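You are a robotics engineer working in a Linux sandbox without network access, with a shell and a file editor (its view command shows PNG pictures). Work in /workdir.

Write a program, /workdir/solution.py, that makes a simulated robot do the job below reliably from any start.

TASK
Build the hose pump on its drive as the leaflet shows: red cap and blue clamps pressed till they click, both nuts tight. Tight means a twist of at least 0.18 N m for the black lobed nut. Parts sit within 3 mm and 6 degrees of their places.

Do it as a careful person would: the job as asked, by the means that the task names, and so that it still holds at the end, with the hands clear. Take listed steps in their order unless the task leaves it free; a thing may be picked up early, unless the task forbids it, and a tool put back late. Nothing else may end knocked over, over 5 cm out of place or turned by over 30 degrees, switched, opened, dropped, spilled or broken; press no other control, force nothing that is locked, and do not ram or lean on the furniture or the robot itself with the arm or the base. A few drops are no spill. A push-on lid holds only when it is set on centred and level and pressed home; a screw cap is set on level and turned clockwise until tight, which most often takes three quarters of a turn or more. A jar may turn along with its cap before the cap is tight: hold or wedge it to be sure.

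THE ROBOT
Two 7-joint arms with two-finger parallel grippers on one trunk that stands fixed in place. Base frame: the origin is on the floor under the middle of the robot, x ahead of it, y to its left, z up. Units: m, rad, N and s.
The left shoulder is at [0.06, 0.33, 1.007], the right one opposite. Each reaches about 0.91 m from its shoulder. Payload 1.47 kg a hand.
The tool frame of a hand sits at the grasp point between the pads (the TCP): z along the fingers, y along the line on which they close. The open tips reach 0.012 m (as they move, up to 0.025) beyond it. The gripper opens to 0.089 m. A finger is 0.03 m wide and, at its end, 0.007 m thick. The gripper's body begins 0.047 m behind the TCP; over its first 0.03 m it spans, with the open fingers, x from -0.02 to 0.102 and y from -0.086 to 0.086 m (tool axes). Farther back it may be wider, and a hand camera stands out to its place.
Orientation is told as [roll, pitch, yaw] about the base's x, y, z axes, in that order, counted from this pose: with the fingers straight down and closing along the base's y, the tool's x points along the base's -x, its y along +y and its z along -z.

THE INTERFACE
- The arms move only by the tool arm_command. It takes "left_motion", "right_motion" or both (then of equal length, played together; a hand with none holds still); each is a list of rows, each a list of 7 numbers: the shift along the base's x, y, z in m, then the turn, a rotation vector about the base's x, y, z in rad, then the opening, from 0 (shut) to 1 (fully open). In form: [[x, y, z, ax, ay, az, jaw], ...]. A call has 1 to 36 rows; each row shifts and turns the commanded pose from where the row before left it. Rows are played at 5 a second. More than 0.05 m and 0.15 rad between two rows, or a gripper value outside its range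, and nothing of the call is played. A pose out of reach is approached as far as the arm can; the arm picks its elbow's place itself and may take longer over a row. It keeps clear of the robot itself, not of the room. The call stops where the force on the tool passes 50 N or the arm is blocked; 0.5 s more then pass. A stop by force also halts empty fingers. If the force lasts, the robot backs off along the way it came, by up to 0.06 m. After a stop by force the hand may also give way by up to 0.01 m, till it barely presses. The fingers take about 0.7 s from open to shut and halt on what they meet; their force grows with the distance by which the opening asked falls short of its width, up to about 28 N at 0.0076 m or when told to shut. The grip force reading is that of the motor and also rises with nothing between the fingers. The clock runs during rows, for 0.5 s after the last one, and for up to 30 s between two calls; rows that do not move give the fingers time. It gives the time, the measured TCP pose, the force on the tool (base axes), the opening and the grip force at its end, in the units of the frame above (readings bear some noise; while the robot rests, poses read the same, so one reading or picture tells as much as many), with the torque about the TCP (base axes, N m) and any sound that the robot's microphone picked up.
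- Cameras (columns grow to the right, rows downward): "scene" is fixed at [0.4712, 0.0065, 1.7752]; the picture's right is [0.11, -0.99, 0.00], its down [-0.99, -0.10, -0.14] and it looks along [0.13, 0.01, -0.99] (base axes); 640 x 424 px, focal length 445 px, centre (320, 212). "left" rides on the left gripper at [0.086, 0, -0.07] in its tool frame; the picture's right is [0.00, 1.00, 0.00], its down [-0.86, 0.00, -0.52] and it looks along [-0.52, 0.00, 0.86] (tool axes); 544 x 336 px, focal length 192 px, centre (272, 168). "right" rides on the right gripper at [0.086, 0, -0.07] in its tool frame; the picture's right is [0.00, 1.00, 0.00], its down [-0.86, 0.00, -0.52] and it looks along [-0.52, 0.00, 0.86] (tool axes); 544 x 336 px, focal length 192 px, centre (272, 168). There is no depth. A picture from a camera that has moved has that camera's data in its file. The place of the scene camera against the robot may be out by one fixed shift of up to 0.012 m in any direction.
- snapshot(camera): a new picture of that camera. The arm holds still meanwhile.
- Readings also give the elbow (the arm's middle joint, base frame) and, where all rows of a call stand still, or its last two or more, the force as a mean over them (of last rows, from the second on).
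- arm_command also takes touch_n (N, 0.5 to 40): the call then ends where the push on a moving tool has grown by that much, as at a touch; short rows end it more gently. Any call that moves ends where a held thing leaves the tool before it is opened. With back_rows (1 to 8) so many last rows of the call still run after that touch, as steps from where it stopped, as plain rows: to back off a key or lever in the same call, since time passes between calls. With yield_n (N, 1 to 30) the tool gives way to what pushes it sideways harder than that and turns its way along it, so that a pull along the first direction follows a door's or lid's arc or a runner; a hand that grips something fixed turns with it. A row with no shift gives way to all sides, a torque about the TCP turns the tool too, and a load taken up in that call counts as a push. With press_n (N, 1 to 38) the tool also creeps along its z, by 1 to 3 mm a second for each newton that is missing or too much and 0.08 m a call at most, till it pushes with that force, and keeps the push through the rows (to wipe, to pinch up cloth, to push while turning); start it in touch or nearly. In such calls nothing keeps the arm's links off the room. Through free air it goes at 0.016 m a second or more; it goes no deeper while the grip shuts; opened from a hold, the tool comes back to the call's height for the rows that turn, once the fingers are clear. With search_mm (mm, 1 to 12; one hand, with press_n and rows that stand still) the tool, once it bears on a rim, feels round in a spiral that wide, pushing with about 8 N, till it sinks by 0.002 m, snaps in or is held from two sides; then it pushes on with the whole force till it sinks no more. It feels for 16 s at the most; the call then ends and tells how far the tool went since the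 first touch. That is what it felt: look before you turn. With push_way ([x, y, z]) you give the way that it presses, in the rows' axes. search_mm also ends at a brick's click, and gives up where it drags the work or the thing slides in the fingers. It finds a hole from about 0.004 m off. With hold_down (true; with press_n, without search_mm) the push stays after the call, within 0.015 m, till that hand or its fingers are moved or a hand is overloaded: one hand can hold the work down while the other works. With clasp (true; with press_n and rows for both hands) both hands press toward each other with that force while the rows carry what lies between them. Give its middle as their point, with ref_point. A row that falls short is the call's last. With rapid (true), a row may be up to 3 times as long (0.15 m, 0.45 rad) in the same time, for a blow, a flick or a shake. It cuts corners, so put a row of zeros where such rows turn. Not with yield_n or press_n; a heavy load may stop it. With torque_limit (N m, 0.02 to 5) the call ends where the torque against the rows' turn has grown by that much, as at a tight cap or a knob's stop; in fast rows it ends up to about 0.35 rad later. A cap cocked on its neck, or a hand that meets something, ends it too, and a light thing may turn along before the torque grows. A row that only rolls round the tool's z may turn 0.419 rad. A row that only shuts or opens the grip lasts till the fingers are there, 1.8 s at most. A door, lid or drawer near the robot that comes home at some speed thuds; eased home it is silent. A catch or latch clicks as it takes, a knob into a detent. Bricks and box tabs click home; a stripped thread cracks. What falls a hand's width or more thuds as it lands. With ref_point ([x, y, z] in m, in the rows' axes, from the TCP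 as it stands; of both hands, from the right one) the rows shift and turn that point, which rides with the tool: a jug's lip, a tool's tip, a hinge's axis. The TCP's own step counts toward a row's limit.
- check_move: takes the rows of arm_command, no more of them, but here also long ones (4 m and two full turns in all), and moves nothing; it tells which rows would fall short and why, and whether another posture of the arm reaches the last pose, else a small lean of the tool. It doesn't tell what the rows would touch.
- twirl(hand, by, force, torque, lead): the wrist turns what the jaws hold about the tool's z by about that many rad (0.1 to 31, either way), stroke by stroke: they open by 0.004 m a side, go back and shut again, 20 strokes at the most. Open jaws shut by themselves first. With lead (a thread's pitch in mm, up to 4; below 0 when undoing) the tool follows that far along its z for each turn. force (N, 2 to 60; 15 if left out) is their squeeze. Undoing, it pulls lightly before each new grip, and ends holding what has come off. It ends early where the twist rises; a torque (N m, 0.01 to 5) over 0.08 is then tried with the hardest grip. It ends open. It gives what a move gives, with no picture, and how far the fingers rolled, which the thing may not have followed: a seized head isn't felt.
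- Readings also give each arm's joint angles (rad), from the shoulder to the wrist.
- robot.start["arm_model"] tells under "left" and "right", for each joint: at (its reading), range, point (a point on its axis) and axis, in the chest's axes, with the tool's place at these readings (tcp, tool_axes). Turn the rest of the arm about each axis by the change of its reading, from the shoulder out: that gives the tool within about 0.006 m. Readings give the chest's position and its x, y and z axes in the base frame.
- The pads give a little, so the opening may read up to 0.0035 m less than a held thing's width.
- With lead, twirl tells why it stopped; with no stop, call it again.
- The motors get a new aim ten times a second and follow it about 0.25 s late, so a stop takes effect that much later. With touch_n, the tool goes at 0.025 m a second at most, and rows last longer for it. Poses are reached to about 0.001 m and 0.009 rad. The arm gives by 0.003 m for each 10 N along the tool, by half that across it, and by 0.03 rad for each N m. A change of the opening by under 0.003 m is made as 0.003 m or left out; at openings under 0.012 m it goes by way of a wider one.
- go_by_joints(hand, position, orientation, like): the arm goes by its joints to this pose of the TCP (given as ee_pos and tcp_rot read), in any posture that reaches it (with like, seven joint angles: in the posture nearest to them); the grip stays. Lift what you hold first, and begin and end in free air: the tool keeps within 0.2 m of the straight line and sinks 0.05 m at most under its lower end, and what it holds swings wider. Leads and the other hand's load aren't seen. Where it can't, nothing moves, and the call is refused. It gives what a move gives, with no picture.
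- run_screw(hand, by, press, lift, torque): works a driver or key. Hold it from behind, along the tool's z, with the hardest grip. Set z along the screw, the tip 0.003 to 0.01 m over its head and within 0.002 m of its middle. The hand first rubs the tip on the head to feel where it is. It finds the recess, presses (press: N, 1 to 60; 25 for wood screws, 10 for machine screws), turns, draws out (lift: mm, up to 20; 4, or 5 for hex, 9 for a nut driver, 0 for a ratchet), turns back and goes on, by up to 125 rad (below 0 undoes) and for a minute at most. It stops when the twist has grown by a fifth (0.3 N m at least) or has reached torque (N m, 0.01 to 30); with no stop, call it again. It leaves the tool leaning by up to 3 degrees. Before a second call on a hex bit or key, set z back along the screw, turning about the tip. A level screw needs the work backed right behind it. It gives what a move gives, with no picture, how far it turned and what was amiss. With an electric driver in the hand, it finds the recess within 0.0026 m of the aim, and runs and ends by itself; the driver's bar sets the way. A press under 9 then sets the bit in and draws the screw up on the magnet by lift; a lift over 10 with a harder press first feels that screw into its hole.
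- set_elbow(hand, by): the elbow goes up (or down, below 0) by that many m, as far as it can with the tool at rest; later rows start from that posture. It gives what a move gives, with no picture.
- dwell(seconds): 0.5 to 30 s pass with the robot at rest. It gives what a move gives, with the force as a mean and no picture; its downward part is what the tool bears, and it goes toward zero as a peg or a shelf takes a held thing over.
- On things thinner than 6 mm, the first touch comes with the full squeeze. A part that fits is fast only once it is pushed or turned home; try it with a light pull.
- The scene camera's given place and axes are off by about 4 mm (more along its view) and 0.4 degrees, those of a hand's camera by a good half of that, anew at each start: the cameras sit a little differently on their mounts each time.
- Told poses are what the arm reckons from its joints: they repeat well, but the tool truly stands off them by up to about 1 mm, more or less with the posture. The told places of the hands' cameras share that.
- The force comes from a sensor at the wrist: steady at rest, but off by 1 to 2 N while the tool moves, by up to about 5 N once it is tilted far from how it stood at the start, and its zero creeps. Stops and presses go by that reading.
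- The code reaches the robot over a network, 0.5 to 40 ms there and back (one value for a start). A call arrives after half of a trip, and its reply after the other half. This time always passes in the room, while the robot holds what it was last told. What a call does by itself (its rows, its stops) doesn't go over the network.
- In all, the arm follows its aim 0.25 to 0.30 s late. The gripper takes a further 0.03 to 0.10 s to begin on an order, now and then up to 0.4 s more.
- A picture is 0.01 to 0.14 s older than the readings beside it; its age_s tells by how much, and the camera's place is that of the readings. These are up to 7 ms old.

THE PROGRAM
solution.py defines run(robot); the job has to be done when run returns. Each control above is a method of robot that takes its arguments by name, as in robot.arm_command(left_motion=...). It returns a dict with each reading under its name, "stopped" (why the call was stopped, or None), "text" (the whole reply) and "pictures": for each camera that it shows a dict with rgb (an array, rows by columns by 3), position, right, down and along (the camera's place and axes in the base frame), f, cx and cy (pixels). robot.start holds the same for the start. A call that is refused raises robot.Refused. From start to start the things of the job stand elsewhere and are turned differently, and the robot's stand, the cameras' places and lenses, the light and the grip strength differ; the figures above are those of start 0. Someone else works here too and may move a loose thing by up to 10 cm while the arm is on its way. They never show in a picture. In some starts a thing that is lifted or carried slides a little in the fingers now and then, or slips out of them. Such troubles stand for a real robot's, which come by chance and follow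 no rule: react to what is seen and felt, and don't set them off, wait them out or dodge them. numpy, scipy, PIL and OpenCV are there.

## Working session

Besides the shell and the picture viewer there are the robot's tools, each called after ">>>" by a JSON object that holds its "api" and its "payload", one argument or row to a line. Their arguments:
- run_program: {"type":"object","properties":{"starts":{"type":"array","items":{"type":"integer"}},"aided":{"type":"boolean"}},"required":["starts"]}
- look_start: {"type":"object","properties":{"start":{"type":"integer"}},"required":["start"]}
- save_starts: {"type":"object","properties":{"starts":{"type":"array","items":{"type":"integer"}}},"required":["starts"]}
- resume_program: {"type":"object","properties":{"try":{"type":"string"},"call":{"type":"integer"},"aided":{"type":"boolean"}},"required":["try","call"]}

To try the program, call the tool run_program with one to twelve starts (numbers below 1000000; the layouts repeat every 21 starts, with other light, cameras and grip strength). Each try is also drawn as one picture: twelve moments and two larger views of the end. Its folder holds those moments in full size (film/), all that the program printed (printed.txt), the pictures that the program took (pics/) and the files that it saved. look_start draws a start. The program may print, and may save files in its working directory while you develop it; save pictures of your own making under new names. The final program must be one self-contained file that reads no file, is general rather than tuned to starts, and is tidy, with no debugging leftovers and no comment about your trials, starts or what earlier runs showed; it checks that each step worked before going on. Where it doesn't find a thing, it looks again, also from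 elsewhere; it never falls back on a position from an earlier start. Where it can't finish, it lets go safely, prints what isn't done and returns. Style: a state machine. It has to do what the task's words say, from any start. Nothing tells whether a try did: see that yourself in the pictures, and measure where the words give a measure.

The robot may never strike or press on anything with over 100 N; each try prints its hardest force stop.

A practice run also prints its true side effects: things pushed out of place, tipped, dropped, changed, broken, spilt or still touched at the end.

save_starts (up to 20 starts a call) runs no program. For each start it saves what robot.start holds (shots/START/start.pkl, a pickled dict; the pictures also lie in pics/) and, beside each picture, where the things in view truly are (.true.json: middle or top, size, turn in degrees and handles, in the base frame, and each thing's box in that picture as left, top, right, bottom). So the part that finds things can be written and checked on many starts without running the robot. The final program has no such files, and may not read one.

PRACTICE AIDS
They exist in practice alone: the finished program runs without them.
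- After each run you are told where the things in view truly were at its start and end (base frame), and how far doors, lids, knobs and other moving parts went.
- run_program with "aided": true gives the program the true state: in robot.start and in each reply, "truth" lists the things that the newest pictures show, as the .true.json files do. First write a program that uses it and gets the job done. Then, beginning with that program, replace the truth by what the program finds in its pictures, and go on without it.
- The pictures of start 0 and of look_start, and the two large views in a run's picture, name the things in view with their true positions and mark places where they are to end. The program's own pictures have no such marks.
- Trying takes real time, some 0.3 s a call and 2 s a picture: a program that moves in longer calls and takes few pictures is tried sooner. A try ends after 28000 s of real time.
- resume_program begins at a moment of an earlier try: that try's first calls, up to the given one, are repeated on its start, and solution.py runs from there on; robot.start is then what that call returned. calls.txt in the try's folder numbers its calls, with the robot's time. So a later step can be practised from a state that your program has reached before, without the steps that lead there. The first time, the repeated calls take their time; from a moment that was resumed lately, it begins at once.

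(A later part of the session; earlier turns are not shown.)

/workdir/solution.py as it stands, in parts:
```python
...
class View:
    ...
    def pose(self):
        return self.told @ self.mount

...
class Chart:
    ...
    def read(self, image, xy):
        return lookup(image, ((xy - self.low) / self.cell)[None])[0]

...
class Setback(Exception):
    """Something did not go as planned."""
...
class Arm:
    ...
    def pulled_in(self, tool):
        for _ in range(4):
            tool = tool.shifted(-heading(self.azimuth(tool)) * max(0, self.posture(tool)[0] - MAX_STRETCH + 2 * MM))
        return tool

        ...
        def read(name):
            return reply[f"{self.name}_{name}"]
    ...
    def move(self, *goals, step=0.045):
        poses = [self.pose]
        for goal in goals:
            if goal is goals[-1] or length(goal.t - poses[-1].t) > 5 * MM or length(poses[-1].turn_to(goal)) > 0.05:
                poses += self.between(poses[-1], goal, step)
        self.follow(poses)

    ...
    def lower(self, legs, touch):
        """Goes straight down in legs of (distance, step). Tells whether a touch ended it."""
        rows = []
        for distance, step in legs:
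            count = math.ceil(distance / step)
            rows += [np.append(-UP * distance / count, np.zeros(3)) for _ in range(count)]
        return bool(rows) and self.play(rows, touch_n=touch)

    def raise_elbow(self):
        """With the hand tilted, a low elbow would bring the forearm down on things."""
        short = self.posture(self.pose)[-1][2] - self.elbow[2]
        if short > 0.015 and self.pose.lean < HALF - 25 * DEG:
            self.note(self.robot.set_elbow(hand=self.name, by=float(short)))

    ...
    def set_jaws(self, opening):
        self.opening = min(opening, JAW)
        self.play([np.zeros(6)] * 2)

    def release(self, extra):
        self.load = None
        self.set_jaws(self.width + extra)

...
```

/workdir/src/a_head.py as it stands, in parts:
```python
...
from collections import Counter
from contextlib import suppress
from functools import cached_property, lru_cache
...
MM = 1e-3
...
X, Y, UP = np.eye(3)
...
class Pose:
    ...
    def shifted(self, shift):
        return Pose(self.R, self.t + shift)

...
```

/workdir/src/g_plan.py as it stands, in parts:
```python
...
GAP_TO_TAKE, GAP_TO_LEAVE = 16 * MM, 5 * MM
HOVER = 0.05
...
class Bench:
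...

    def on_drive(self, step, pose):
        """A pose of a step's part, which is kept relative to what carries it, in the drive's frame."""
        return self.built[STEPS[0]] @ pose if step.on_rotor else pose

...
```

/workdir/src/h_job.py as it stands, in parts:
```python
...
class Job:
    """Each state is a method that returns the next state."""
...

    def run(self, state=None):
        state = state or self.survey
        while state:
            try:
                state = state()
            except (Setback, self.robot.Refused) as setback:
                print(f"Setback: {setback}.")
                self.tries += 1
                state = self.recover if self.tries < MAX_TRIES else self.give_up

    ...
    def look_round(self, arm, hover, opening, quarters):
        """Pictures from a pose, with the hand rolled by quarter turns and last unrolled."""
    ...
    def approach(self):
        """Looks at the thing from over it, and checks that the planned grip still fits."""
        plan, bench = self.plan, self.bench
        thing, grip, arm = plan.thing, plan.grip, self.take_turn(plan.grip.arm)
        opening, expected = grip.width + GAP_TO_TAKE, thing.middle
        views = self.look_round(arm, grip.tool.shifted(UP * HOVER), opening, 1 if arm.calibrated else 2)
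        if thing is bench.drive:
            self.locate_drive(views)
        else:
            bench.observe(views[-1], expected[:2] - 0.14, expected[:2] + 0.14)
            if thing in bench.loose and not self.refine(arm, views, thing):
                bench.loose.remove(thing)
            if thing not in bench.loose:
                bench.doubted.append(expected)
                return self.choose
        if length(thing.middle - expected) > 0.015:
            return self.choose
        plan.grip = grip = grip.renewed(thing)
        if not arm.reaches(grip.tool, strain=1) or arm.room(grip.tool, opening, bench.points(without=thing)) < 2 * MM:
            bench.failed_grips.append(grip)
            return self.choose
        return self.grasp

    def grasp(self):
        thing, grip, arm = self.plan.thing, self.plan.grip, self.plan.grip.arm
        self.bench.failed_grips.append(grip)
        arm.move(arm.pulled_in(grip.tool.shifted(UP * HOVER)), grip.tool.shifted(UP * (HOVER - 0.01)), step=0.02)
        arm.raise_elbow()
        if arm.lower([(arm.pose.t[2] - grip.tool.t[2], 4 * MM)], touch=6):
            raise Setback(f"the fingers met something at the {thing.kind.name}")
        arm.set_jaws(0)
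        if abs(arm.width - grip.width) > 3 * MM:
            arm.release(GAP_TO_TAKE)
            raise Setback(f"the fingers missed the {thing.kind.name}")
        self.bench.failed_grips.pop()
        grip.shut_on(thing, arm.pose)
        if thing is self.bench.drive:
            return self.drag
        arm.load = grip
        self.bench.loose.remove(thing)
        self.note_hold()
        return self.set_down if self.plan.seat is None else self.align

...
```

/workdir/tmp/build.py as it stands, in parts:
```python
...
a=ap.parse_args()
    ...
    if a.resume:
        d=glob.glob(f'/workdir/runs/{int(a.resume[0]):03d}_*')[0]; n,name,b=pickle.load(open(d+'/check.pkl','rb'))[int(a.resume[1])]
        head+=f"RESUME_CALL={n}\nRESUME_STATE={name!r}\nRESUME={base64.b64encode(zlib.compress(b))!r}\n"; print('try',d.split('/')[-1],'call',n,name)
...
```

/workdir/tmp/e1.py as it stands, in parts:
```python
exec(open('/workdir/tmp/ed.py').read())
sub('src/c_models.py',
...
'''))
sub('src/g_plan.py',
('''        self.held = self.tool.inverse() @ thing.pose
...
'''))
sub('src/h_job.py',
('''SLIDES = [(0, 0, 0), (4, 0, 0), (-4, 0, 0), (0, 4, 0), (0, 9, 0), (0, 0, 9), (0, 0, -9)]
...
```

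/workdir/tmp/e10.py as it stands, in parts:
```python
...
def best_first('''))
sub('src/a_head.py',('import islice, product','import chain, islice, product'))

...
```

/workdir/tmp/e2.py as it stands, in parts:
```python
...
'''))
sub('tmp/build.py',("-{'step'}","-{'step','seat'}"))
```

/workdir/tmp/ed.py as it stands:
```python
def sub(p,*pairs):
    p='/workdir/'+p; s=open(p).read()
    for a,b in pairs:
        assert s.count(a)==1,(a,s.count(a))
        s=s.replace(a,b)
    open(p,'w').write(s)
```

```bash
cd /workdir; cat tmp/dev_tail.py; echo ------; cat tmp/x1.py; echo ------; cat tmp/rec.py tmp/log.sh tmp/t23.py
```

```text
# ================================================================ development tail
import re, pickle, io, base64, sys, time, traceback, zlib
np.set_printoptions(precision=2, suppress=True, linewidth=200)
G = globals()
KINDS = {k.name: k for k in (DRIVE, LEAFLET, BENCH) + PARTS}
class Rob:
    def __init__(s, robot, n=0):
        s.r, s.n, s.start, s.Refused, s.t, s.truth, s.job = robot, n, robot.start, robot.Refused, 0, robot.start.get('truth'), None
    def __getattr__(s, name):
        f = getattr(s.r, name)
        def call(**kw):
            s.n += 1
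            r = f(**kw)
            s.t = r.get('time', s.t)
            if r.get('truth'): s.truth = r['truth']
            opts = {k: v for k, v in kw.items() if not k.endswith('_motion')}
            hand = 'right' if 'right_motion' in kw or kw.get('hand') == 'right' else 'left'
            if name == 'snapshot':
                for c, p in r['pictures'].items(): p['call'] = s.n
            extra = [l for l in r['text'].split('\n') if l and not any(l.startswith(k) for k in ('left_', 'right_', 'time', 'chest', 'left joints', 'right joints'))]
            if name != 'snapshot' and (VERBOSE or opts or r['stopped']):
                rows = kw.get(hand + '_motion')
                print(f"   [{s.n}] {s.t:.0f}s {hand[0]} {name if rows is None else len(rows)} {opts if name!='go_by_joints' else ''} p={np.array(r[hand+'_ee_pos'])*1000} F={np.array(r[hand+'_contact_force'])} Tz={r[hand+'_ft_torque'][2]:.2f} w={r[hand+'_width']*1000:.1f}", re.sub(r'stopped in row (\d+) \(\w+ hand\): the force on the tool changed.*', r'TOUCH \1', ' | '.join(extra))[:420])
            return r
        return call
class Pk(pickle.Pickler):
    def persistent_id(s, o):
        if isinstance(o, Kind): return ('kind', o.name)
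        if isinstance(o, Step): return ('step', STEPS.index(o))
        if isinstance(o, Rob): return ('robot',)
        if isinstance(o, Prism): return ('prism', [l / MM for l in o.loops], o.z0 / MM, o.z1 / MM)
        if isinstance(o, type) and G.get(o.__name__) is o and o.__module__ == Pose.__module__: return ('class', o.__name__)
    def reducer_override(s, o):
        if isinstance(o, View):
            return (dict, ([('is_view', 1), ('call', o.picture.get('call')), ('cam', {k: v for k, v in o.picture.items() if k != 'rgb'}), ('told', o.told), ('mount', o.mount), ('screens', o.screens)],))
        return NotImplemented
class Un(pickle.Unpickler):
    def persistent_load(s, p):
        if p[0] == 'prism': return Prism(p[1][0], p[2], p[3], [h[::-1] for h in p[1][1:]])
        return {'kind': lambda: KINDS[p[1]], 'step': lambda: STEPS[p[1]], 'robot': lambda: s.robot, 'class': lambda: G[p[1]]}[p[0]]()
def dumps(o):
    b = io.BytesIO(); Pk(b).dump(o); return b.getvalue()
def loads(b, robot=None):
    u = Un(io.BytesIO(b)); u.robot = robot; return u.load()
def show(p): return f"({p.t[0]*1000:.1f} {p.t[1]*1000:.1f} {p.t[2]*1000:.1f} y{p.yaw/DEG:.1f})"
def delta(a, b): return f"[{(b.t-a.t)*1000} {a.turn_to(b)/DEG}]"
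RECORD = []
_look = Arm.look
def look(self):
    v = _look(self); job = self.robot.job
    RECORD.append(dumps(dict(view=v, arm=self.name, tool=self.pose, width=self.width, load=self.load and (self.load.kind, self.load.held), state=job.dev_state, step=job.step, things=job.bench.things(), thing=job.plan and job.plan.thing)))
    return v
Arm.look = look
STATES = [n for n in STATE_NAMES]
def wrap_state(name):
    f = getattr(Job, name)
    def g(self, *a):
        rob = self.robot; rob.job = self; self.dev_state = name
        CHECK.append((rob.n, name, dumps(self)))
        p = self.plan
        info = f"{p.thing.kind.name} {show(p.thing.pose)} {p.grip.arm.name} tilt {p.grip.tilt/DEG:.0f} twist {p.grip.arm.twist(p.grip.tool)/DEG:.0f} -> {'seat' if p.seat is not None else show(p.goal)}" if p and name == 'approach' else ''
        if name not in ('choose',): print(f"#{len(CHECK)-1} call {rob.n} t={rob.t:.0f} {name} {info}", flush=True)
        if STOP(self, name): raise SystemExit
        return f(self, *a)
    g.__name__ = name
    setattr(Job, name, g)
CHECK = []
for _n in STATES: wrap_state(_n)
EXTRA
def run(robot):
    rob = Rob(robot, RESUME_CALL); t0 = time.time(); out = sys.stdout; sys.stdout = open('log.txt', 'w')
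    try:
        if RESUME:
            job = loads(zlib.decompress(base64.b64decode(RESUME)), rob); job.left.note(robot.start) if 'left_ee_pos' in robot.start else None
            rob.job = job
            job.run(getattr(job, RESUME_STATE))
        else:
            Job(rob).run()
    except SystemExit:
        pass
    except Exception:
        traceback.print_exc(file=sys.stdout)
    sys.stdout.close(); sys.stdout = out; text = open('log.txt').read().split('\n')
    print(' / '.join(l[:70] for l in text if l.startswith(('Setback', 'Not done')) or 'Error' in l)[:500])
    print('calls', rob.n, 'sim', rob.t, 'real', round(time.time() - t0))
    pickle.dump(CHECK, open('check.pkl', 'wb')); pickle.dump(RECORD, open('record.pkl', 'wb'))
------
TK={'pump drive':DRIVE,'cream pump track':TRACK,'black pump rotor':ROTOR,'orange roller':ROLLER,'silver rotor plate':PLATE,'clear pump cover':COVER,'red rotor cap':CAP,'blue tube clamp':CLAMP,'black lobed nut':NUT}
def true_of(rob,thing):
    c=[t for t in (rob.truth or []) if TK.get(t['name']) is thing.kind]
    h=thing.hull; m=(h.min(0)+h.max(0))/2
    if not c: return None,None
    t=min(c,key=lambda t:length(np.array(t['centre'])-m)); return np.array(t['centre'])-m,t
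def tstr(rob,thing,R=np.eye(3)):
    d,t=true_of(rob,thing)
    return '' if d is None else f"TRUE{np.round(d@R*1000,1)} tilt {t['tilt']}"
_ld=Job.locate_drive
def ld(self,views):
    b=self.bench; p=b.drive.pose; _ld(self,views); d=b.drive
    if length(p.t-d.pose.t)>1*MM or d.score<0.6: print('      drive',show(d.pose),f'{d.score:.2f} moved',delta(p,d.pose),tstr(self.robot,d))
Job.locate_drive=ld
_rf=Job.refine
def rf(self,arm,views,thing):
    c=arm.calibrated; p=thing.pose; r=_rf(self,arm,views,thing)
    if thing.kind is not DRIVE: print('      refine',show(thing.pose),f'{thing.score:.2f}',tstr(self.robot,thing))
    if arm.calibrated and not c: print('      mount',delta(Pose(),arm.mount))
    return r
Job.refine=rf
_ch=Job.check_hold
def ch(self,view):
    g=self.plan.grip; h=g.held; c=g.kind.middle
    before=tstr(self.robot,g.in_hand(g.arm.pose),g.arm.pose.R)
    _ch(self,view); m=length(g.held(g.kind.hull)-h(g.kind.hull)).max()
    print('      hold','SLID' if m>2*MM else '',(g.held(c)-h(c))*1000,h.turn_to(g.held)/DEG,before)
Job.check_hold=ch
_ss=Job.seen_seated; _bo=best_of
def best_of(*a):
    global LAST
    LAST=_bo(*a); return LAST
def ss(self):
    r=_ss(self); pose,support=LAST
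    print('      seated',r,delta(self.seat,pose),f'{support:.2f} height {self.height()*1000:.1f}',tstr(self.robot,Thing(self.step.kind,self.seat)))
    return r
Job.seen_seated=ss
_tr=Arm.travel
def tr(self,goal):
    if self.load: print('      HIGH PATH')
    return _tr(self,goal)
Arm.travel=tr
_pl=Arm.play
def pl(self,rows,**o):
    r=_pl(self,rows,**o); j=self.robot.job
    if o and j.dev_state=='insert': print('      off seat',delta(j.plan.grip.tool_at(j.seat),self.pose))
    return r
Arm.play=pl
_ob=Bench.observe
def ob(self,view,low,high,doubted=()):
    was={t:t.pose for t in self.loose}; _ob(self,view,low,high,doubted)
    out=[f'lost {t.kind.name}{show(p)}' for t,p in was.items() if t not in self.loose]+[f'new {t.kind.name}{show(t.pose)}{t.score:.2f}' for t in self.loose if t not in was and was]+[f'moved {t.kind.name}{delta(was[t],t.pose)}' for t in self.loose if t in was and length(was[t].t-t.pose.t)>8*MM]
    if out or self.missing(*PARTS): print('      observe',*out,'missing',[k.name for k in PARTS if self.missing(k)])
Bench.observe=ob
_rc=Job.recover
def rc(self):
    r=_rc(self)
    for t in self.robot.truth or []:
        if t['name'] in TK and t['tilt'] not in (0,90): print('      truth',t['name'],t['centre'],t['tilt'])
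    return r
rc.__name__='recover'; Job.recover=rc
_nh=Job.note_hold
def nh(self):
    g=self.plan.grip; h=g.held; c=g.kind.middle; _nh(self); a=g.arm
    print('      noted',(g.seen(c)-h(c))*1000,h.turn_to(g.seen)/DEG,f'elbow short {(a.posture(a.pose)[-1][2]-a.elbow[2])*1000:.0f}',a.joints if g.tilt>0.4 else '')
Job.note_hold=nh
_ld2=Job.locate_drive
def ld2(self,views):
    _ld2(self,views); b=self.bench
    if self.step and self.step.on_rotor and len(views)==4: print('      rotor',delta(b.square_rotor(),b.built[STEPS[0]]))
Job.locate_drive=ld2
------
exec(open('/workdir/tmp/lib.py').read())
import io
G=globals()
KINDS = {k.name: k for k in (DRIVE, LEAFLET, BENCH) + PARTS}
class Un(pickle.Unpickler):
    def persistent_load(s, p):
        if p[0] == 'prism': return Prism(p[1][0], p[2], p[3], [h[::-1] for h in p[1][1:]])
        return {'kind': lambda: KINDS[p[1]], 'step': lambda: STEPS[p[1]], 'robot': lambda: None, 'class': lambda: G[p[1]]}[p[0]]()
def loads(b): return Un(io.BytesIO(b)).load()
def rundir(n): return glob.glob(f'/workdir/runs/{n:03d}_*' if isinstance(n,int) else '/workdir/runs/%03d_start%d'%n)[0]
def records(n):
    d=rundir(n); R=[loads(b) for b in pickle.load(open(d+'/record.pkl','rb'))]
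    pics=sorted((f for f in glob.glob(d+'/pics/*.png') if 'scene' not in f and not f.split('/')[-1].startswith('000_')),key=lambda f:int(f.split('/')[-1].split('_')[0]))
    assert 0<=len(pics)-len(R)<=3,(len(pics),len(R)); pics=pics[len(pics)-len(R):]
    for r,f in zip(R,pics):
        v=r['view']; p=dict(v['cam']); p['rgb']=np.array(Image.open(f).convert('RGB')); r['file']=f; r['call']=v['call']
        r['view']=View(p,v['told'],v['mount'],v['screens'])
    return R
def checks(n): return pickle.load(open(rundir(n)+'/check.pkl','rb'))
def show(p): return f"({p.t[0]*1000:.1f} {p.t[1]*1000:.1f} {p.t[2]*1000:.1f} y{p.yaw/DEG:.1f})"
def delta(a, b): return f"[{np.round((b.t-a.t)*1000,2)} {np.round(a.turn_to(b)/DEG,2)}]"
#!/bin/bash
# log.sh RUN START [from] [to] : condensed log
sed -e 's/stops so far: [0-9]*, the hardest at [0-9]* N//' -e 's/; the commanded pose.*//' -e "s/'hand': 'left', //" -e 's/np.float64//' $(ls runs/$(printf %03d $1)_start$2/{log,printed}.txt 2>/dev/null | head -1) | grep -v go_by_joints | cut -c1-200 | sed -n "${3:-1},${4:-\$}p"
import re,sys,glob
for f in sorted(sum((glob.glob(f'/workdir/runs/{int(a):03d}_*/log.txt') for a in sys.argv[1:]),[])):
    L=open(f).read().split('\n'); kind=None; out=[]
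    for l in L:
        m=re.search(r'approach (\w+)',l)
        if m: kind=m[1]
        if 'heard' in l: out.append(kind+':'+re.search(r'heard: ([^|]*)',l)[1].strip()[:14])
        if 'leant' in l or 'blocked' in l: out.append('LEAN')
        if l.startswith('Setback'): out.append('['+l[9:40]+']')
        if 'torque asked' in l: out.append('tight')
        if 'SLID' in l: out.append(kind+':SLID')
        if 'set_elbow' in l: out.append('e')
    print(f.split('start')[1].split('/')[0],*out)
```

```bash
cd /workdir; ls runs | tail -15; ls runs/022_start116 | head -20; grep -n -i -B6 -A6 "out of reach" runs/022_start116/log.txt | cut -c1-330 | head -60
```

```text
021_start109
021_start110
021_start111
022_start101
022_start105
022_start108
022_start112
022_start113
022_start114
022_start115
022_start116
022_start117
022_start118
022_start119
022_start120
calls.txt
check.pkl
film
film.png
log.txt
pics
printed.txt
record.pkl
solution.py
179-   [270] 507s l 11 {'touch_n': 6} p=[545.  111.8 766.7] F=[-0.9 -0.1  0.3] Tz=0.00 w=49.1 
180-      noted [-0.02  0.12  0.19] [-0.02 -1.41 -0.63] elbow short 18 
181-#80 call 272 t=508 set_down 
182-      hold  [0. 0. 0.] [0. 0. 0.] TRUE[ 1.  -0.1 -0.3] tilt 90
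183-   [276] 518s l 15 {'touch_n': 3} p=[510.4  90.3 766.6] F=[-0.6 -0.4  0.6] Tz=-0.01 w=32.8 TOUCH 14
184-#82 call 278 t=521 approach clamp (510.4 90.3 739.8 y-0.0) left tilt 60 twist -64 -> (504.0 90.0 756.3 y90.0)
185:Setback: the left arm was stopped: out of reach.
186-#83 call 281 t=532 recover 
187-#84 call 282 t=534 survey 
188-   [285] 546s l go_by_joints  p=[ 196.4  705.8 1006.5] F=[-0.6 -0.4  0.1] Tz=-0.01 w=39.9 
189-#85 call 286 t=546 measure_drive 
190-#86 call 290 t=557 take_stock 
191-#87 call 290 t=557 search 
```

```bash
cd /workdir; sed -n 276,284p runs/022_start116/calls.txt | cut -c1-700; echo; grep -n -i -B3 -A3 "out of reach" runs/022_start118/log.txt | cut -c1-250; grep -n -i "reach" runs/022_start118/calls.txt | cut -c1-500
```

```text
276 518.0 s arm_command
277 519.2 s arm_command
278 521.0 s arm_command
279 527.6 s arm_command
280 529.4 s arm_command
281 531.7 s arm_command
282 533.9 s arm_command
283 541.6 s arm_command
284 543.6 s arm_command

207-   [347] 651s l 8 {'press_n': 25, 'yield_n': 4} p=[640.7  99.6 881. ] F=[-3.4 -0.2 24.3] Tz=0.01 w=0.0 heard: snap
208-#103 call 347 t=651 leave 
209-#105 call 348 t=654 approach clamp (599.9 590.4 739.8 y28.9) left tilt 60 twist -89 -> (594.8 593.0 756.3 y60.0)
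210:Setback: the left arm was stopped: out of reach.
211-#106 call 349 t=658 recover 
212-#107 call 350 t=659 survey 
213-   [352] 668s l go_by_joints  p=[ 197.4  705.8 1006.9] F=[0.4 0.1 0.1] Tz=-0.01 w=40.0 
```

```bash
cd /workdir; cp -r src old/src4; cat tmp/ed.py; python - <<'E'
exec(open('/workdir/tmp/ed.py').read())
sub('src/h_job.py',
("""    def run(self, state=None):
        state = state or self.survey
        while state:""","""    def run(self, state):
        while state:"""),
("""def run(robot):
    Job(robot).run()""","""def run(robot):
    job = Job(robot)
    job.run(job.survey)"""),
("""        opening, expected = grip.width + GAP_TO_TAKE, thing.middle
        views = self.look_round(arm, grip.tool.shifted(UP * HOVER), opening, 1 if arm.calibrated else 2)
""","""        opening, expected = grip.width + GAP_TO_TAKE, thing.middle
        with bench.attempt(grip):
            views = self.look_round(arm, grip.tool.shifted(UP * HOVER), opening, 1 if arm.calibrated else 2)
"""),
("""        self.bench.failed_grips.append(grip)
        arm.move(arm.pulled_in(grip.tool.shifted(UP * HOVER)), grip.tool.shifted(UP * (HOVER - 0.01)), step=0.02)
        arm.raise_elbow()
        if arm.lower([(arm.pose.t[2] - grip.tool.t[2], 4 * MM)], touch=6):
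            raise Setback(f"the fingers met something at the {thing.kind.name}")
        arm.set_jaws(0)
        if abs(arm.width - grip.width) > 3 * MM:
            arm.release(GAP_TO_TAKE)
            raise Setback(f"the fingers missed the {thing.kind.name}")
        self.bench.failed_grips.pop()
""","""        with self.bench.attempt(grip):
            arm.move(arm.pulled_in(grip.tool.shifted(UP * HOVER)), grip.tool.shifted(UP * (HOVER - 0.01)), step=0.02)
            arm.raise_elbow()
            if arm.lower([(arm.pose.t[2] - grip.tool.t[2], 4 * MM)], touch=6):
                raise Setback(f"the fingers met something at the {thing.kind.name}")
            arm.set_jaws(0)
            if abs(arm.width - grip.width) > 3 * MM:
                arm.release(GAP_TO_TAKE)
                raise Setback(f"the fingers missed the {thing.kind.name}")
"""))
sub('src/g_plan.py',
("""    def on_drive(self, step, pose):""","""    @contextmanager
    def attempt(self, grip):
        \"\"\"Counts the grip as failed, unless what is done with it runs to its end.\"\"\"
        self.failed_grips.append(grip)
        yield
        self.failed_grips.pop()

    def on_drive(self, step, pose):"""))
sub('src/a_head.py',("from contextlib import suppress","from contextlib import contextmanager, suppress"))
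sub('tmp/dev_tail.py',("            Job(rob).run()","            job = Job(rob); job.run(job.survey)"))
sub('tmp/build.py',("d=glob.glob(f'/workdir/runs/{int(a.resume[0]):03d}_*')[0]","rs=(a.resume[0]+':*').split(':'); d=glob.glob(f'/workdir/runs/{int(rs[0]):03d}_start{rs[1]}')[0]"))
E
python tmp/build.py --final; python -m pyflakes solution.py 2>&1 | head; awk 'length>125' solution.py | wc -l
```

```text
def sub(p,*pairs):
    p='/workdir/'+p; s=open(p).read()
    for a,b in pairs:
        assert s.count(a)==1,(a,s.count(a))
        s=s.replace(a,b)
    open(p,'w').write(s)
1625 lines
python3.13: No module named pyflakes
1
```

>>> {"api": "run_program", "payload": {
  "starts": [201,202,203,204,205,206,207,208,209,210,211,212]
}}

```text
start 201: the program ran to its end; ended at 1311 s after 541 calls; force stops 0; side effects: none; picture: runs/023_start201/film.png
truly, at the start (base frame, m): pump drive middle [0.726, 0.131, 0.796], turned 152.0 degrees; cream pump track middle [0.654, 0.464, 0.758], turned -72.0 degrees; black pump rotor middle [0.496, 0.391, 0.756], turned -39.0 degrees; orange roller middle [0.613, 0.262, 0.75], turned -179.0 degrees; orange roller middle [0.545, 0.268, 0.75], turned -21.0 degrees; orange roller middle [0.677, 0.275, 0.75], turned 98.0 degrees; orange roller middle [0.496, 0.283, 0.75], turned 66.0 degrees; silver rotor plate middle [0.497, 0.513, 0.749], turned 86.0 degrees; clear pump cover middle [0.801, -0.121, 0.754], turned -47.0 degrees; blue tube clamp middle [0.538, 0.153, 0.746], turned -50.0 degrees; black lobed nut middle [0.469, 0.133, 0.748], turned 103.0 degrees; blue tube clamp middle [0.589, 0.103, 0.746], turned 1.0 degrees; black lobed nut middle [0.598, -0.27, 0.748], turned 137.0 degrees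; red rotor cap middle [0.475, -0.037, 0.747], turned 154.0 degrees
truly, at the end (base frame, m): pump drive middle [0.655, 0.135, 0.796], turned 153.0 degrees; cream pump track middle [0.649, 0.125, 0.816], turned 153.0 degrees; black pump rotor middle [0.653, 0.132, 0.816], turned -23.0 degrees; clear pump cover middle [0.65, 0.125, 0.848], turned 153.0 degrees; blue tube clamp middle [0.705, 0.168, 0.815], turned -27.0 degrees; black lobed nut middle [0.597, 0.16, 0.848], turned 173.0 degrees; blue tube clamp middle [0.652, 0.195, 0.815], turned 153.0 degrees; black lobed nut middle [0.709, 0.103, 0.848], turned -11.0 degrees
Setback: the fingers missed the clamp.
Setback: the part slipped out of the fingers.

start 202: the program ran to its end; ended at 267 s after 118 calls; force stops 0; side effects: none; picture: runs/023_start202/film.png
truly, at the start (base frame, m): pump drive middle [0.834, 0.061, 0.796], turned -9.0 degrees; cream pump track middle [0.766, 0.33, 0.758], turned -27.0 degrees; black pump rotor middle [0.597, 0.293, 0.756], turned 53.0 degrees; orange roller middle [0.741, 0.172, 0.75], turned -93.0 degrees; orange roller middle [0.672, 0.12, 0.75], turned 110.0 degrees; orange roller middle [0.645, -0.207, 0.75], turned -162.0 degrees; orange roller middle [0.735, -0.343, 0.75], turned 114.0 degrees; silver rotor plate middle [0.664, 0.478, 0.749], turned 93.0 degrees; clear pump cover middle [0.84, -0.147, 0.754], turned -142.0 degrees; blue tube clamp middle [0.671, -0.029, 0.746], turned -66.0 degrees; black lobed nut middle [0.672, -0.327, 0.748], turned 151.0 degrees; blue tube clamp middle [0.605, 0.147, 0.746], turned -171.0 degrees; black lobed nut middle [0.729, -0.27, 0.748], turned 175.0 degrees; red rotor cap middle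 [0.654, -0.08, 0.747], turned 129.0 degrees
truly, at the end (base frame, m): pump drive middle [0.709, 0.097, 0.796], turned -7.0 degrees; cream pump track middle [0.766, 0.33, 0.758], turned -27.0 degrees; black pump rotor middle [0.597, 0.293, 0.756], turned 53.0 degrees; orange roller middle [0.741, 0.172, 0.75], turned -93.0 degrees; orange roller middle [0.571, -0.05, 0.75], turned 124.0 degrees; orange roller middle [0.645, -0.207, 0.75], turned -162.0 degrees; orange roller middle [0.735, -0.343, 0.75], turned 114.0 degrees; silver rotor plate middle [0.664, 0.478, 0.749], turned 93.0 degrees; clear pump cover middle [0.84, -0.147, 0.754], turned -142.0 degrees; blue tube clamp middle [0.671, -0.029, 0.746], turned -66.0 degrees; black lobed nut middle [0.672, -0.327, 0.748], turned 151.0 degrees; blue tube clamp middle [0.591, 0.58, 0.746], turned -150.0 degrees; black lobed nut middle [0.729, -0.27, 0.748], turned 175.0 degrees; red rotor cap middle [0.654, -0.08, 0.747], turned 129.0 degrees
Setback: no way is found to fetch the rotor.
Setback: no way is found to fetch the rotor.
Setback: no way is found to fetch the rotor.
Not done: rotor, roller, roller, roller, roller, plate, cap, clamp, clamp, track, cover, nut, nut

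start 203: the program ran to its end; ended at 1128 s after 459 calls; force stops 0; side effects: none; picture: runs/023_start203/film.png
truly, at the start (base frame, m): pump drive middle [0.682, 0.3, 0.796], turned 113.0 degrees; cream pump track middle [0.89, 0.378, 0.758], turned 106.0 degrees; black pump rotor middle [0.75, 0.456, 0.756], turned -176.0 degrees; orange roller middle [0.641, -0.08, 0.75], turned -11.0 degrees; orange roller middle [0.668, 0.104, 0.75], turned -163.0 degrees; orange roller middle [0.554, 0.296, 0.75], turned -124.0 degrees; orange roller middle [0.732, -0.111, 0.75], turned 49.0 degrees; silver rotor plate middle [0.646, 0.481, 0.749], turned 92.0 degrees; clear pump cover middle [0.827, -0.022, 0.754], turned 174.0 degrees; blue tube clamp middle [0.674, 0.05, 0.746], turned -25.0 degrees; black lobed nut middle [0.674, -0.013, 0.748], turned 142.0 degrees; blue tube clamp middle [0.625, -0.131, 0.746], turned 69.0 degrees; black lobed nut middle [0.557, 0.182, 0.748], turned -2.0 degrees; red rotor cap middle [0.603, 0.172, 0.747], turned -84.0 degrees
truly, at the end (base frame, m): pump drive middle [0.682, 0.3, 0.796], turned 113.0 degrees; cream pump track middle [0.671, 0.295, 0.816], turned 114.0 degrees; black pump rotor middle [0.678, 0.299, 0.816], turned -157.0 degrees; clear pump cover middle [0.672, 0.296, 0.848], turned 113.0 degrees; blue tube clamp middle [0.717, 0.349, 0.815], turned 113.0 degrees; black lobed nut middle [0.703, 0.241, 0.848], turned 125.0 degrees; blue tube clamp middle [0.741, 0.294, 0.815], turned -67.0 degrees; black lobed nut middle [0.653, 0.357, 0.848], turned 17.0 degrees
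Setback: the fingers missed the roller.
Setback: the part slipped out of the fingers.

start 204: the program ran to its end; ended at 1155 s after 469 calls; force stops 0; side effects: none; picture: runs/023_start204/film.png
truly, at the start (base frame, m): pump drive middle [0.701, 0.22, 0.796], turned -90.0 degrees; cream pump track middle [0.785, 0.445, 0.758], turned 4.0 degrees; black pump rotor middle [0.562, 0.332, 0.756], turned -1.0 degrees; orange roller middle [0.812, 0.225, 0.75], turned 175.0 degrees; orange roller middle [0.631, -0.191, 0.75], turned -156.0 degrees; orange roller middle [0.532, -0.095, 0.75], turned 2.0 degrees; orange roller middle [0.564, 0.218, 0.75], turned -23.0 degrees; silver rotor plate middle [0.635, 0.51, 0.749], turned 75.0 degrees; clear pump cover middle [0.776, -0.009, 0.754], turned 151.0 degrees; blue tube clamp middle [0.557, 0.061, 0.746], turned 152.0 degrees; black lobed nut middle [0.526, -0.044, 0.748], turned -176.0 degrees; blue tube clamp middle [0.585, -0.07, 0.746], turned 142.0 degrees; black lobed nut middle [0.7, 0.105, 0.748], turned 43.0 degrees; red rotor cap middle [0.527, 0.176, 0.747], turned -87.0 degrees
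truly, at the end (base frame, m): pump drive middle [0.701, 0.22, 0.796], turned -90.0 degrees; cream pump track middle [0.712, 0.22, 0.816], turned -90.0 degrees; clear pump cover middle [0.713, 0.22, 0.848], turned -90.0 degrees; blue tube clamp middle [0.649, 0.19, 0.815], turned -90.0 degrees; black lobed nut middle [0.705, 0.157, 0.848], turned -167.0 degrees; blue tube clamp middle [0.649, 0.25, 0.815], turned -90.0 degrees; black lobed nut middle [0.705, 0.283, 0.848], turned -65.0 degrees
Setback: the part slipped out of the fingers.

start 205: the program ran to its end; ended at 1295 s after 521 calls; force stops 0; side effects: none; picture: runs/023_start205/film.png
truly, at the start (base frame, m): pump drive middle [0.714, 0.028, 0.796], turned -5.0 degrees; cream pump track middle [0.701, 0.22, 0.758], turned 157.0 degrees; black pump rotor middle [0.477, 0.265, 0.756], turned -120.0 degrees; orange roller middle [0.577, 0.191, 0.75], turned 120.0 degrees; orange roller middle [0.57, 0.128, 0.75], turned -10.0 degrees; orange roller middle [0.541, 0.011, 0.75], turned 52.0 degrees; orange roller middle [0.591, -0.346, 0.75], turned 89.0 degrees; silver rotor plate middle [0.534, 0.42, 0.749], turned -135.0 degrees; clear pump cover middle [0.79, -0.129, 0.754], turned 161.0 degrees; blue tube clamp middle [0.637, -0.244, 0.746], turned -88.0 degrees; black lobed nut middle [0.485, 0.073, 0.748], turned 51.0 degrees; blue tube clamp middle [0.673, -0.349, 0.746], turned 62.0 degrees; black lobed nut middle [0.727, -0.246, 0.748], turned -68.0 degrees; red rotor cap middle [0.491, -0.305, 0.747], turned -27.0 degrees
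truly, at the end (base frame, m): pump drive middle [0.615, 0.036, 0.796], turned -3.0 degrees; cream pump track middle [0.615, 0.047, 0.816], turned -3.0 degrees; black pump rotor middle [0.615, 0.04, 0.816], turned -98.0 degrees; orange roller middle [0.632, 0.017, 0.815], turned -28.0 degrees; orange roller middle [0.592, 0.023, 0.815], turned 143.0 degrees; silver rotor plate middle [0.615, 0.04, 0.834], turned 172.0 degrees; clear pump cover middle [0.615, 0.047, 0.848], turned -3.0 degrees; blue tube clamp middle [0.642, -0.018, 0.815], turned 177.0 degrees; black lobed nut middle [0.678, 0.037, 0.848], turned 120.0 degrees; blue tube clamp middle [0.582, -0.014, 0.815], turned -3.0 degrees; black lobed nut middle [0.552, 0.044, 0.848], turned -66.0 degrees
Setback: the fingers missed the nut.

start 206: the program ran to its end; ended at 1051 s after 424 calls; force stops 0; side effects: none; picture: runs/023_start206/film.png
truly, at the start (base frame, m): pump drive middle [0.687, 0.193, 0.796], turned 165.0 degrees; cream pump track middle [0.781, 0.417, 0.758], turned -127.0 degrees; black pump rotor middle [0.49, 0.236, 0.756], turned -151.0 degrees; orange roller middle [0.637, 0.008, 0.75], turned 143.0 degrees; orange roller middle [0.561, 0.153, 0.75], turned 95.0 degrees; orange roller middle [0.453, -0.085, 0.75], turned 66.0 degrees; orange roller middle [0.489, -0.217, 0.75], turned 12.0 degrees; silver rotor plate middle [0.588, 0.464, 0.749], turned 120.0 degrees; clear pump cover middle [0.775, -0.181, 0.754], turned 94.0 degrees; blue tube clamp middle [0.655, -0.087, 0.746], turned 84.0 degrees; black lobed nut middle [0.461, 0.073, 0.748], turned 178.0 degrees; blue tube clamp middle [0.614, 0.069, 0.746], turned -34.0 degrees; black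 lobed nut middle [0.582, -0.176, 0.748], turned -111.0 degrees; red rotor cap middle [0.806, 0.073, 0.747], turned 78.0 degrees
truly, at the end (base frame, m): pump drive middle [0.666, 0.224, 0.796], turned 163.0 degrees; cream pump track middle [0.663, 0.214, 0.816], turned 163.0 degrees; black pump rotor middle [0.665, 0.221, 0.816], turned 162.0 degrees; clear pump cover middle [0.663, 0.213, 0.848], turned 163.0 degrees; blue tube clamp middle [0.71, 0.265, 0.815], turned -17.0 degrees; black lobed nut middle [0.605, 0.239, 0.848], turned -98.0 degrees; blue tube clamp middle [0.653, 0.283, 0.815], turned 163.0 degrees; black lobed nut middle [0.725, 0.202, 0.848], turned -24.0 degrees

start 207: the program ran to its end; ended at 1232 s after 497 calls; force stops 0; side effects: none; picture: runs/023_start207/film.png
truly, at the start (base frame, m): pump drive middle [0.663, 0.098, 0.796], turned 176.0 degrees; cream pump track middle [0.74, 0.381, 0.758], turned 145.0 degrees; black pump rotor middle [0.566, 0.235, 0.756], turned -122.0 degrees; orange roller middle [0.699, -0.227, 0.75], turned 158.0 degrees; orange roller middle [0.618, -0.035, 0.75], turned 113.0 degrees; orange roller middle [0.583, -0.119, 0.75], turned -138.0 degrees; orange roller middle [0.577, -0.196, 0.75], turned 135.0 degrees; silver rotor plate middle [0.572, 0.392, 0.749], turned 39.0 degrees; clear pump cover middle [0.802, -0.084, 0.754], turned -75.0 degrees; blue tube clamp middle [0.526, 0.022, 0.746], turned 107.0 degrees; black lobed nut middle [0.529, -0.094, 0.748], turned -151.0 degrees; blue tube clamp middle [0.636, -0.156, 0.746], turned 104.0 degrees; black lobed nut middle [0.669, -0.339, 0.748], turned -29.0 degrees; red rotor cap middle [0.818, 0.079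, 0.747], turned -19.0 degrees
truly, at the end (base frame, m): pump drive middle [0.633, 0.119, 0.796], turned 175.0 degrees; cream pump track middle [0.632, 0.107, 0.816], turned 175.0 degrees; black pump rotor middle [0.633, 0.114, 0.816], turned -95.0 degrees; clear pump cover middle [0.633, 0.107, 0.848], turned 175.0 degrees; blue tube clamp middle [0.608, 0.173, 0.815], turned 175.0 degrees; black lobed nut middle [0.57, 0.12, 0.848], turned 149.0 degrees; blue tube clamp middle [0.668, 0.168, 0.815], turned 175.0 degrees; black lobed nut middle [0.696, 0.109, 0.848], turned 73.0 degrees

start 208: the program ran to its end; ended at 1168 s after 478 calls; force stops 0; side effects: none; picture: runs/023_start208/film.png
truly, at the start (base frame, m): pump drive middle [0.72, 0.187, 0.796], turned 9.0 degrees; cream pump track middle [0.747, 0.374, 0.758], turned -133.0 degrees; black pump rotor middle [0.499, 0.162, 0.756], turned -139.0 degrees; orange roller middle [0.572, 0.272, 0.75], turned 18.0 degrees; orange roller middle [0.659, -0.232, 0.75], turned -80.0 degrees; orange roller middle [0.489, -0.059, 0.75], turned 27.0 degrees; orange roller middle [0.46, 0.062, 0.75], turned 71.0 degrees; silver rotor plate middle [0.598, 0.431, 0.749], turned 86.0 degrees; clear pump cover middle [0.713, -0.066, 0.754], turned -97.0 degrees; blue tube clamp middle [0.524, 0.027, 0.746], turned 123.0 degrees; black lobed nut middle [0.584, -0.192, 0.748], turned 156.0 degrees; blue tube clamp middle [0.557, -0.029, 0.746], turned 115.0 degrees; black lobed nut middle [0.657, 0.069, 0.748], turned -133.0 degrees; red rotor cap middle [0.795, 0.003, 0.747], turned 118.0 degrees
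truly, at the end (base frame, m): pump drive middle [0.658, 0.196, 0.796], turned 10.0 degrees; cream pump track middle [0.656, 0.207, 0.816], turned 10.0 degrees; black pump rotor middle [0.657, 0.2, 0.816], turned -82.0 degrees; orange roller middle [0.68, 0.182, 0.815], turned 21.0 degrees; silver rotor plate middle [0.657, 0.2, 0.834], turned 98.0 degrees; clear pump cover middle [0.656, 0.207, 0.848], turned 10.0 degrees; blue tube clamp middle [0.697, 0.15, 0.815], turned -170.0 degrees; black lobed nut middle [0.595, 0.188, 0.848], turned 131.0 degrees; blue tube clamp middle [0.638, 0.139, 0.815], turned 10.0 degrees; black lobed nut middle [0.719, 0.211, 0.848], turned -171.0 degrees

start 209: the program ran to its end; ended at 1251 s after 580 calls; force stops 0; side effects: wp nut0 on the floor; picture: runs/023_start209/film.png
truly, at the start (base frame, m): pump drive middle [0.693, 0.065, 0.796], turned -21.0 degrees; cream pump track middle [0.713, 0.287, 0.758], turned 132.0 degrees; black pump rotor middle [0.525, 0.317, 0.756], turned 114.0 degrees; orange roller middle [0.465, -0.151, 0.75], turned 142.0 degrees; orange roller middle [0.526, 0.18, 0.75], turned 42.0 degrees; orange roller middle [0.494, -0.059, 0.75], turned -114.0 degrees; orange roller middle [0.569, -0.102, 0.75], turned -26.0 degrees; silver rotor plate middle [0.7, 0.486, 0.749], turned -13.0 degrees; clear pump cover middle [0.647, -0.196, 0.754], turned 164.0 degrees; blue tube clamp middle [0.638, -0.086, 0.746], turned -39.0 degrees; black lobed nut middle [0.557, 0.001, 0.748], turned -16.0 degrees; blue tube clamp middle [0.469, -0.201, 0.746], turned 96.0 degrees; black lobed nut middle [0.473, -0.289, 0.748], turned 122.0 degrees; red rotor cap middle [0.582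, -0.375, 0.747], turned 84.0 degrees
truly, at the end (base frame, m): pump drive middle [0.63, 0.089, 0.796], turned -20.0 degrees; cream pump track middle [0.635, 0.1, 0.816], turned -20.0 degrees; black pump rotor middle [0.631, 0.093, 0.816], turned 158.0 degrees; orange roller middle [0.643, 0.066, 0.815], turned 121.0 degrees; orange roller middle [0.605, 0.081, 0.815], turned -33.0 degrees; silver rotor plate middle [0.632, 0.093, 0.834], turned -113.0 degrees; clear pump cover middle [0.635, 0.1, 0.848], turned -20.0 degrees; blue tube clamp middle [0.641, 0.03, 0.815], turned 160.0 degrees; blue tube clamp middle [0.584, 0.051, 0.815], turned -20.0 degrees; black lobed nut middle [0.691, 0.071, 0.848], turned -20.0 degrees
Setback: the nut is no longer between the fingers.
Setback: no way is found to fetch the nut.
Setback: no way is found to fetch the nut.
Setback: no way is found to fetch the nut.
Setback: no way is found to fetch the nut.
Not done: nut

start 210: the program ran to its end; ended at 1182 s after 468 calls; force stops 0; side effects: none; picture: runs/023_start210/film.png
truly, at the start (base frame, m): pump drive middle [0.697, 0.117, 0.796], turned -92.0 degrees; cream pump track middle [0.718, 0.319, 0.758], turned 80.0 degrees; black pump rotor middle [0.557, 0.184, 0.756], turned -24.0 degrees; orange roller middle [0.712, -0.026, 0.75], turned -21.0 degrees; orange roller middle [0.575, -0.103, 0.75], turned 171.0 degrees; orange roller middle [0.553, -0.339, 0.75], turned 89.0 degrees; orange roller middle [0.539, -0.017, 0.75], turned 14.0 degrees; silver rotor plate middle [0.566, 0.321, 0.749], turned -64.0 degrees; clear pump cover middle [0.822, -0.11, 0.754], turned 78.0 degrees; blue tube clamp middle [0.696, -0.239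, 0.746], turned 123.0 degrees; black lobed nut middle [0.546, -0.198, 0.748], turned -66.0 degrees; blue tube clamp middle [0.564, 0.041, 0.746], turned 18.0 degrees; black lobed nut middle [0.569, 0.102, 0.748], turned 102.0 degrees; red rotor cap middle [0.621, -0.004, 0.747], turned -52.0 degrees
truly, at the end (base frame, m): pump drive middle [0.674, 0.129, 0.796], turned -92.0 degrees; cream pump track middle [0.686, 0.129, 0.816], turned -92.0 degrees; orange roller middle [0.658, 0.149, 0.815], turned 8.0 degrees; clear pump cover middle [0.686, 0.129, 0.848], turned -92.0 degrees; blue tube clamp middle [0.623, 0.161, 0.815], turned -92.0 degrees; black lobed nut middle [0.68, 0.192, 0.848], turned -48.0 degrees; blue tube clamp middle [0.621, 0.101, 0.815], turned -92.0 degrees; black lobed nut middle [0.676, 0.066, 0.848], turned -111.0 degrees

start 211: the program ran to its end; ended at 1395 s after 550 calls; force stops 0; side effects: none; picture: runs/023_start211/film.png
truly, at the start (base frame, m): pump drive middle [0.658, 0.078, 0.796], turned -175.0 degrees; cream pump track middle [0.776, 0.299, 0.758], turned -89.0 degrees; black pump rotor middle [0.67, 0.261, 0.756], turned -1.0 degrees; orange roller middle [0.669, -0.055, 0.75], turned -55.0 degrees; orange roller middle [0.581, -0.311, 0.75], turned -151.0 degrees; orange roller middle [0.775, -0.199, 0.75], turned -82.0 degrees; orange roller middle [0.775, 0.068, 0.75], turned -148.0 degrees; silver rotor plate middle [0.759, 0.451, 0.749], turned -142.0 degrees; clear pump cover middle [0.847, -0.084, 0.754], turned -166.0 degrees; blue tube clamp middle [0.741, -0.315, 0.746], turned 127.0 degrees; black lobed nut middle [0.574, -0.238, 0.748], turned -21.0 degrees; blue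 tube clamp middle [0.726, -0.178, 0.746], turned 146.0 degrees; black lobed nut middle [0.668, -0.154, 0.748], turned 169.0 degrees; red rotor cap middle [0.737, -0.252, 0.747], turned 132.0 degrees
truly, at the end (base frame, m): pump drive middle [0.627, 0.101, 0.796], turned -175.0 degrees; cream pump track middle [0.628, 0.089, 0.816], turned -174.0 degrees; clear pump cover middle [0.629, 0.09, 0.848], turned -174.0 degrees; blue tube clamp middle [0.652, 0.156, 0.815], turned -175.0 degrees; black lobed nut middle [0.565, 0.091, 0.848], turned -52.0 degrees; blue tube clamp middle [0.592, 0.15, 0.815], turned -174.0 degrees; black lobed nut middle [0.69, 0.103, 0.848], turned 129.0 degrees
Setback: the part slipped out of the fingers.

start 212: the program ran to its end; ended at 1043 s after 411 calls; force stops 0; side effects: none; picture: runs/023_start212/film.png
truly, at the start (base frame, m): pump drive middle [0.697, 0.123, 0.796], turned 91.0 degrees; cream pump track middle [0.695, 0.363, 0.758], turned -179.0 degrees; black pump rotor middle [0.568, 0.487, 0.756], turned 13.0 degrees; orange roller middle [0.557, -0.056, 0.75], turned 61.0 degrees; orange roller middle [0.529, 0.156, 0.75], turned 150.0 degrees; orange roller middle [0.544, 0.091, 0.75], turned -93.0 degrees; orange roller middle [0.618, -0.03, 0.75], turned -164.0 degrees; silver rotor plate middle [0.534, 0.378, 0.749], turned 119.0 degrees; clear pump cover middle [0.868, -0.131, 0.754], turned -50.0 degrees; blue tube clamp middle [0.456, 0.066, 0.746], turned 22.0 degrees; black lobed nut middle [0.6, -0.203, 0.748], turned 59.0 degrees; blue tube clamp middle [0.5, -0.132, 0.746], turned -45.0 degrees; black lobed nut middle [0.478, -0.226, 0.748], turned 135.0 degrees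; red rotor cap middle [0.585, 0.067, 0.747], turned 49.0 degrees
truly, at the end (base frame, m): pump drive middle [0.648, 0.178, 0.796], turned 89.0 degrees; cream pump track middle [0.636, 0.178, 0.816], turned 89.0 degrees; black pump rotor middle [0.644, 0.177, 0.816], turned -1.0 degrees; clear pump cover middle [0.637, 0.178, 0.848], turned 89.0 degrees; blue tube clamp middle [0.7, 0.207, 0.815], turned 89.0 degrees; black lobed nut middle [0.643, 0.115, 0.848], turned 74.0 degrees; blue tube clamp middle [0.699, 0.147, 0.815], turned 89.0 degrees; black lobed nut middle [0.645, 0.241, 0.848], turned 167.0 degrees
```

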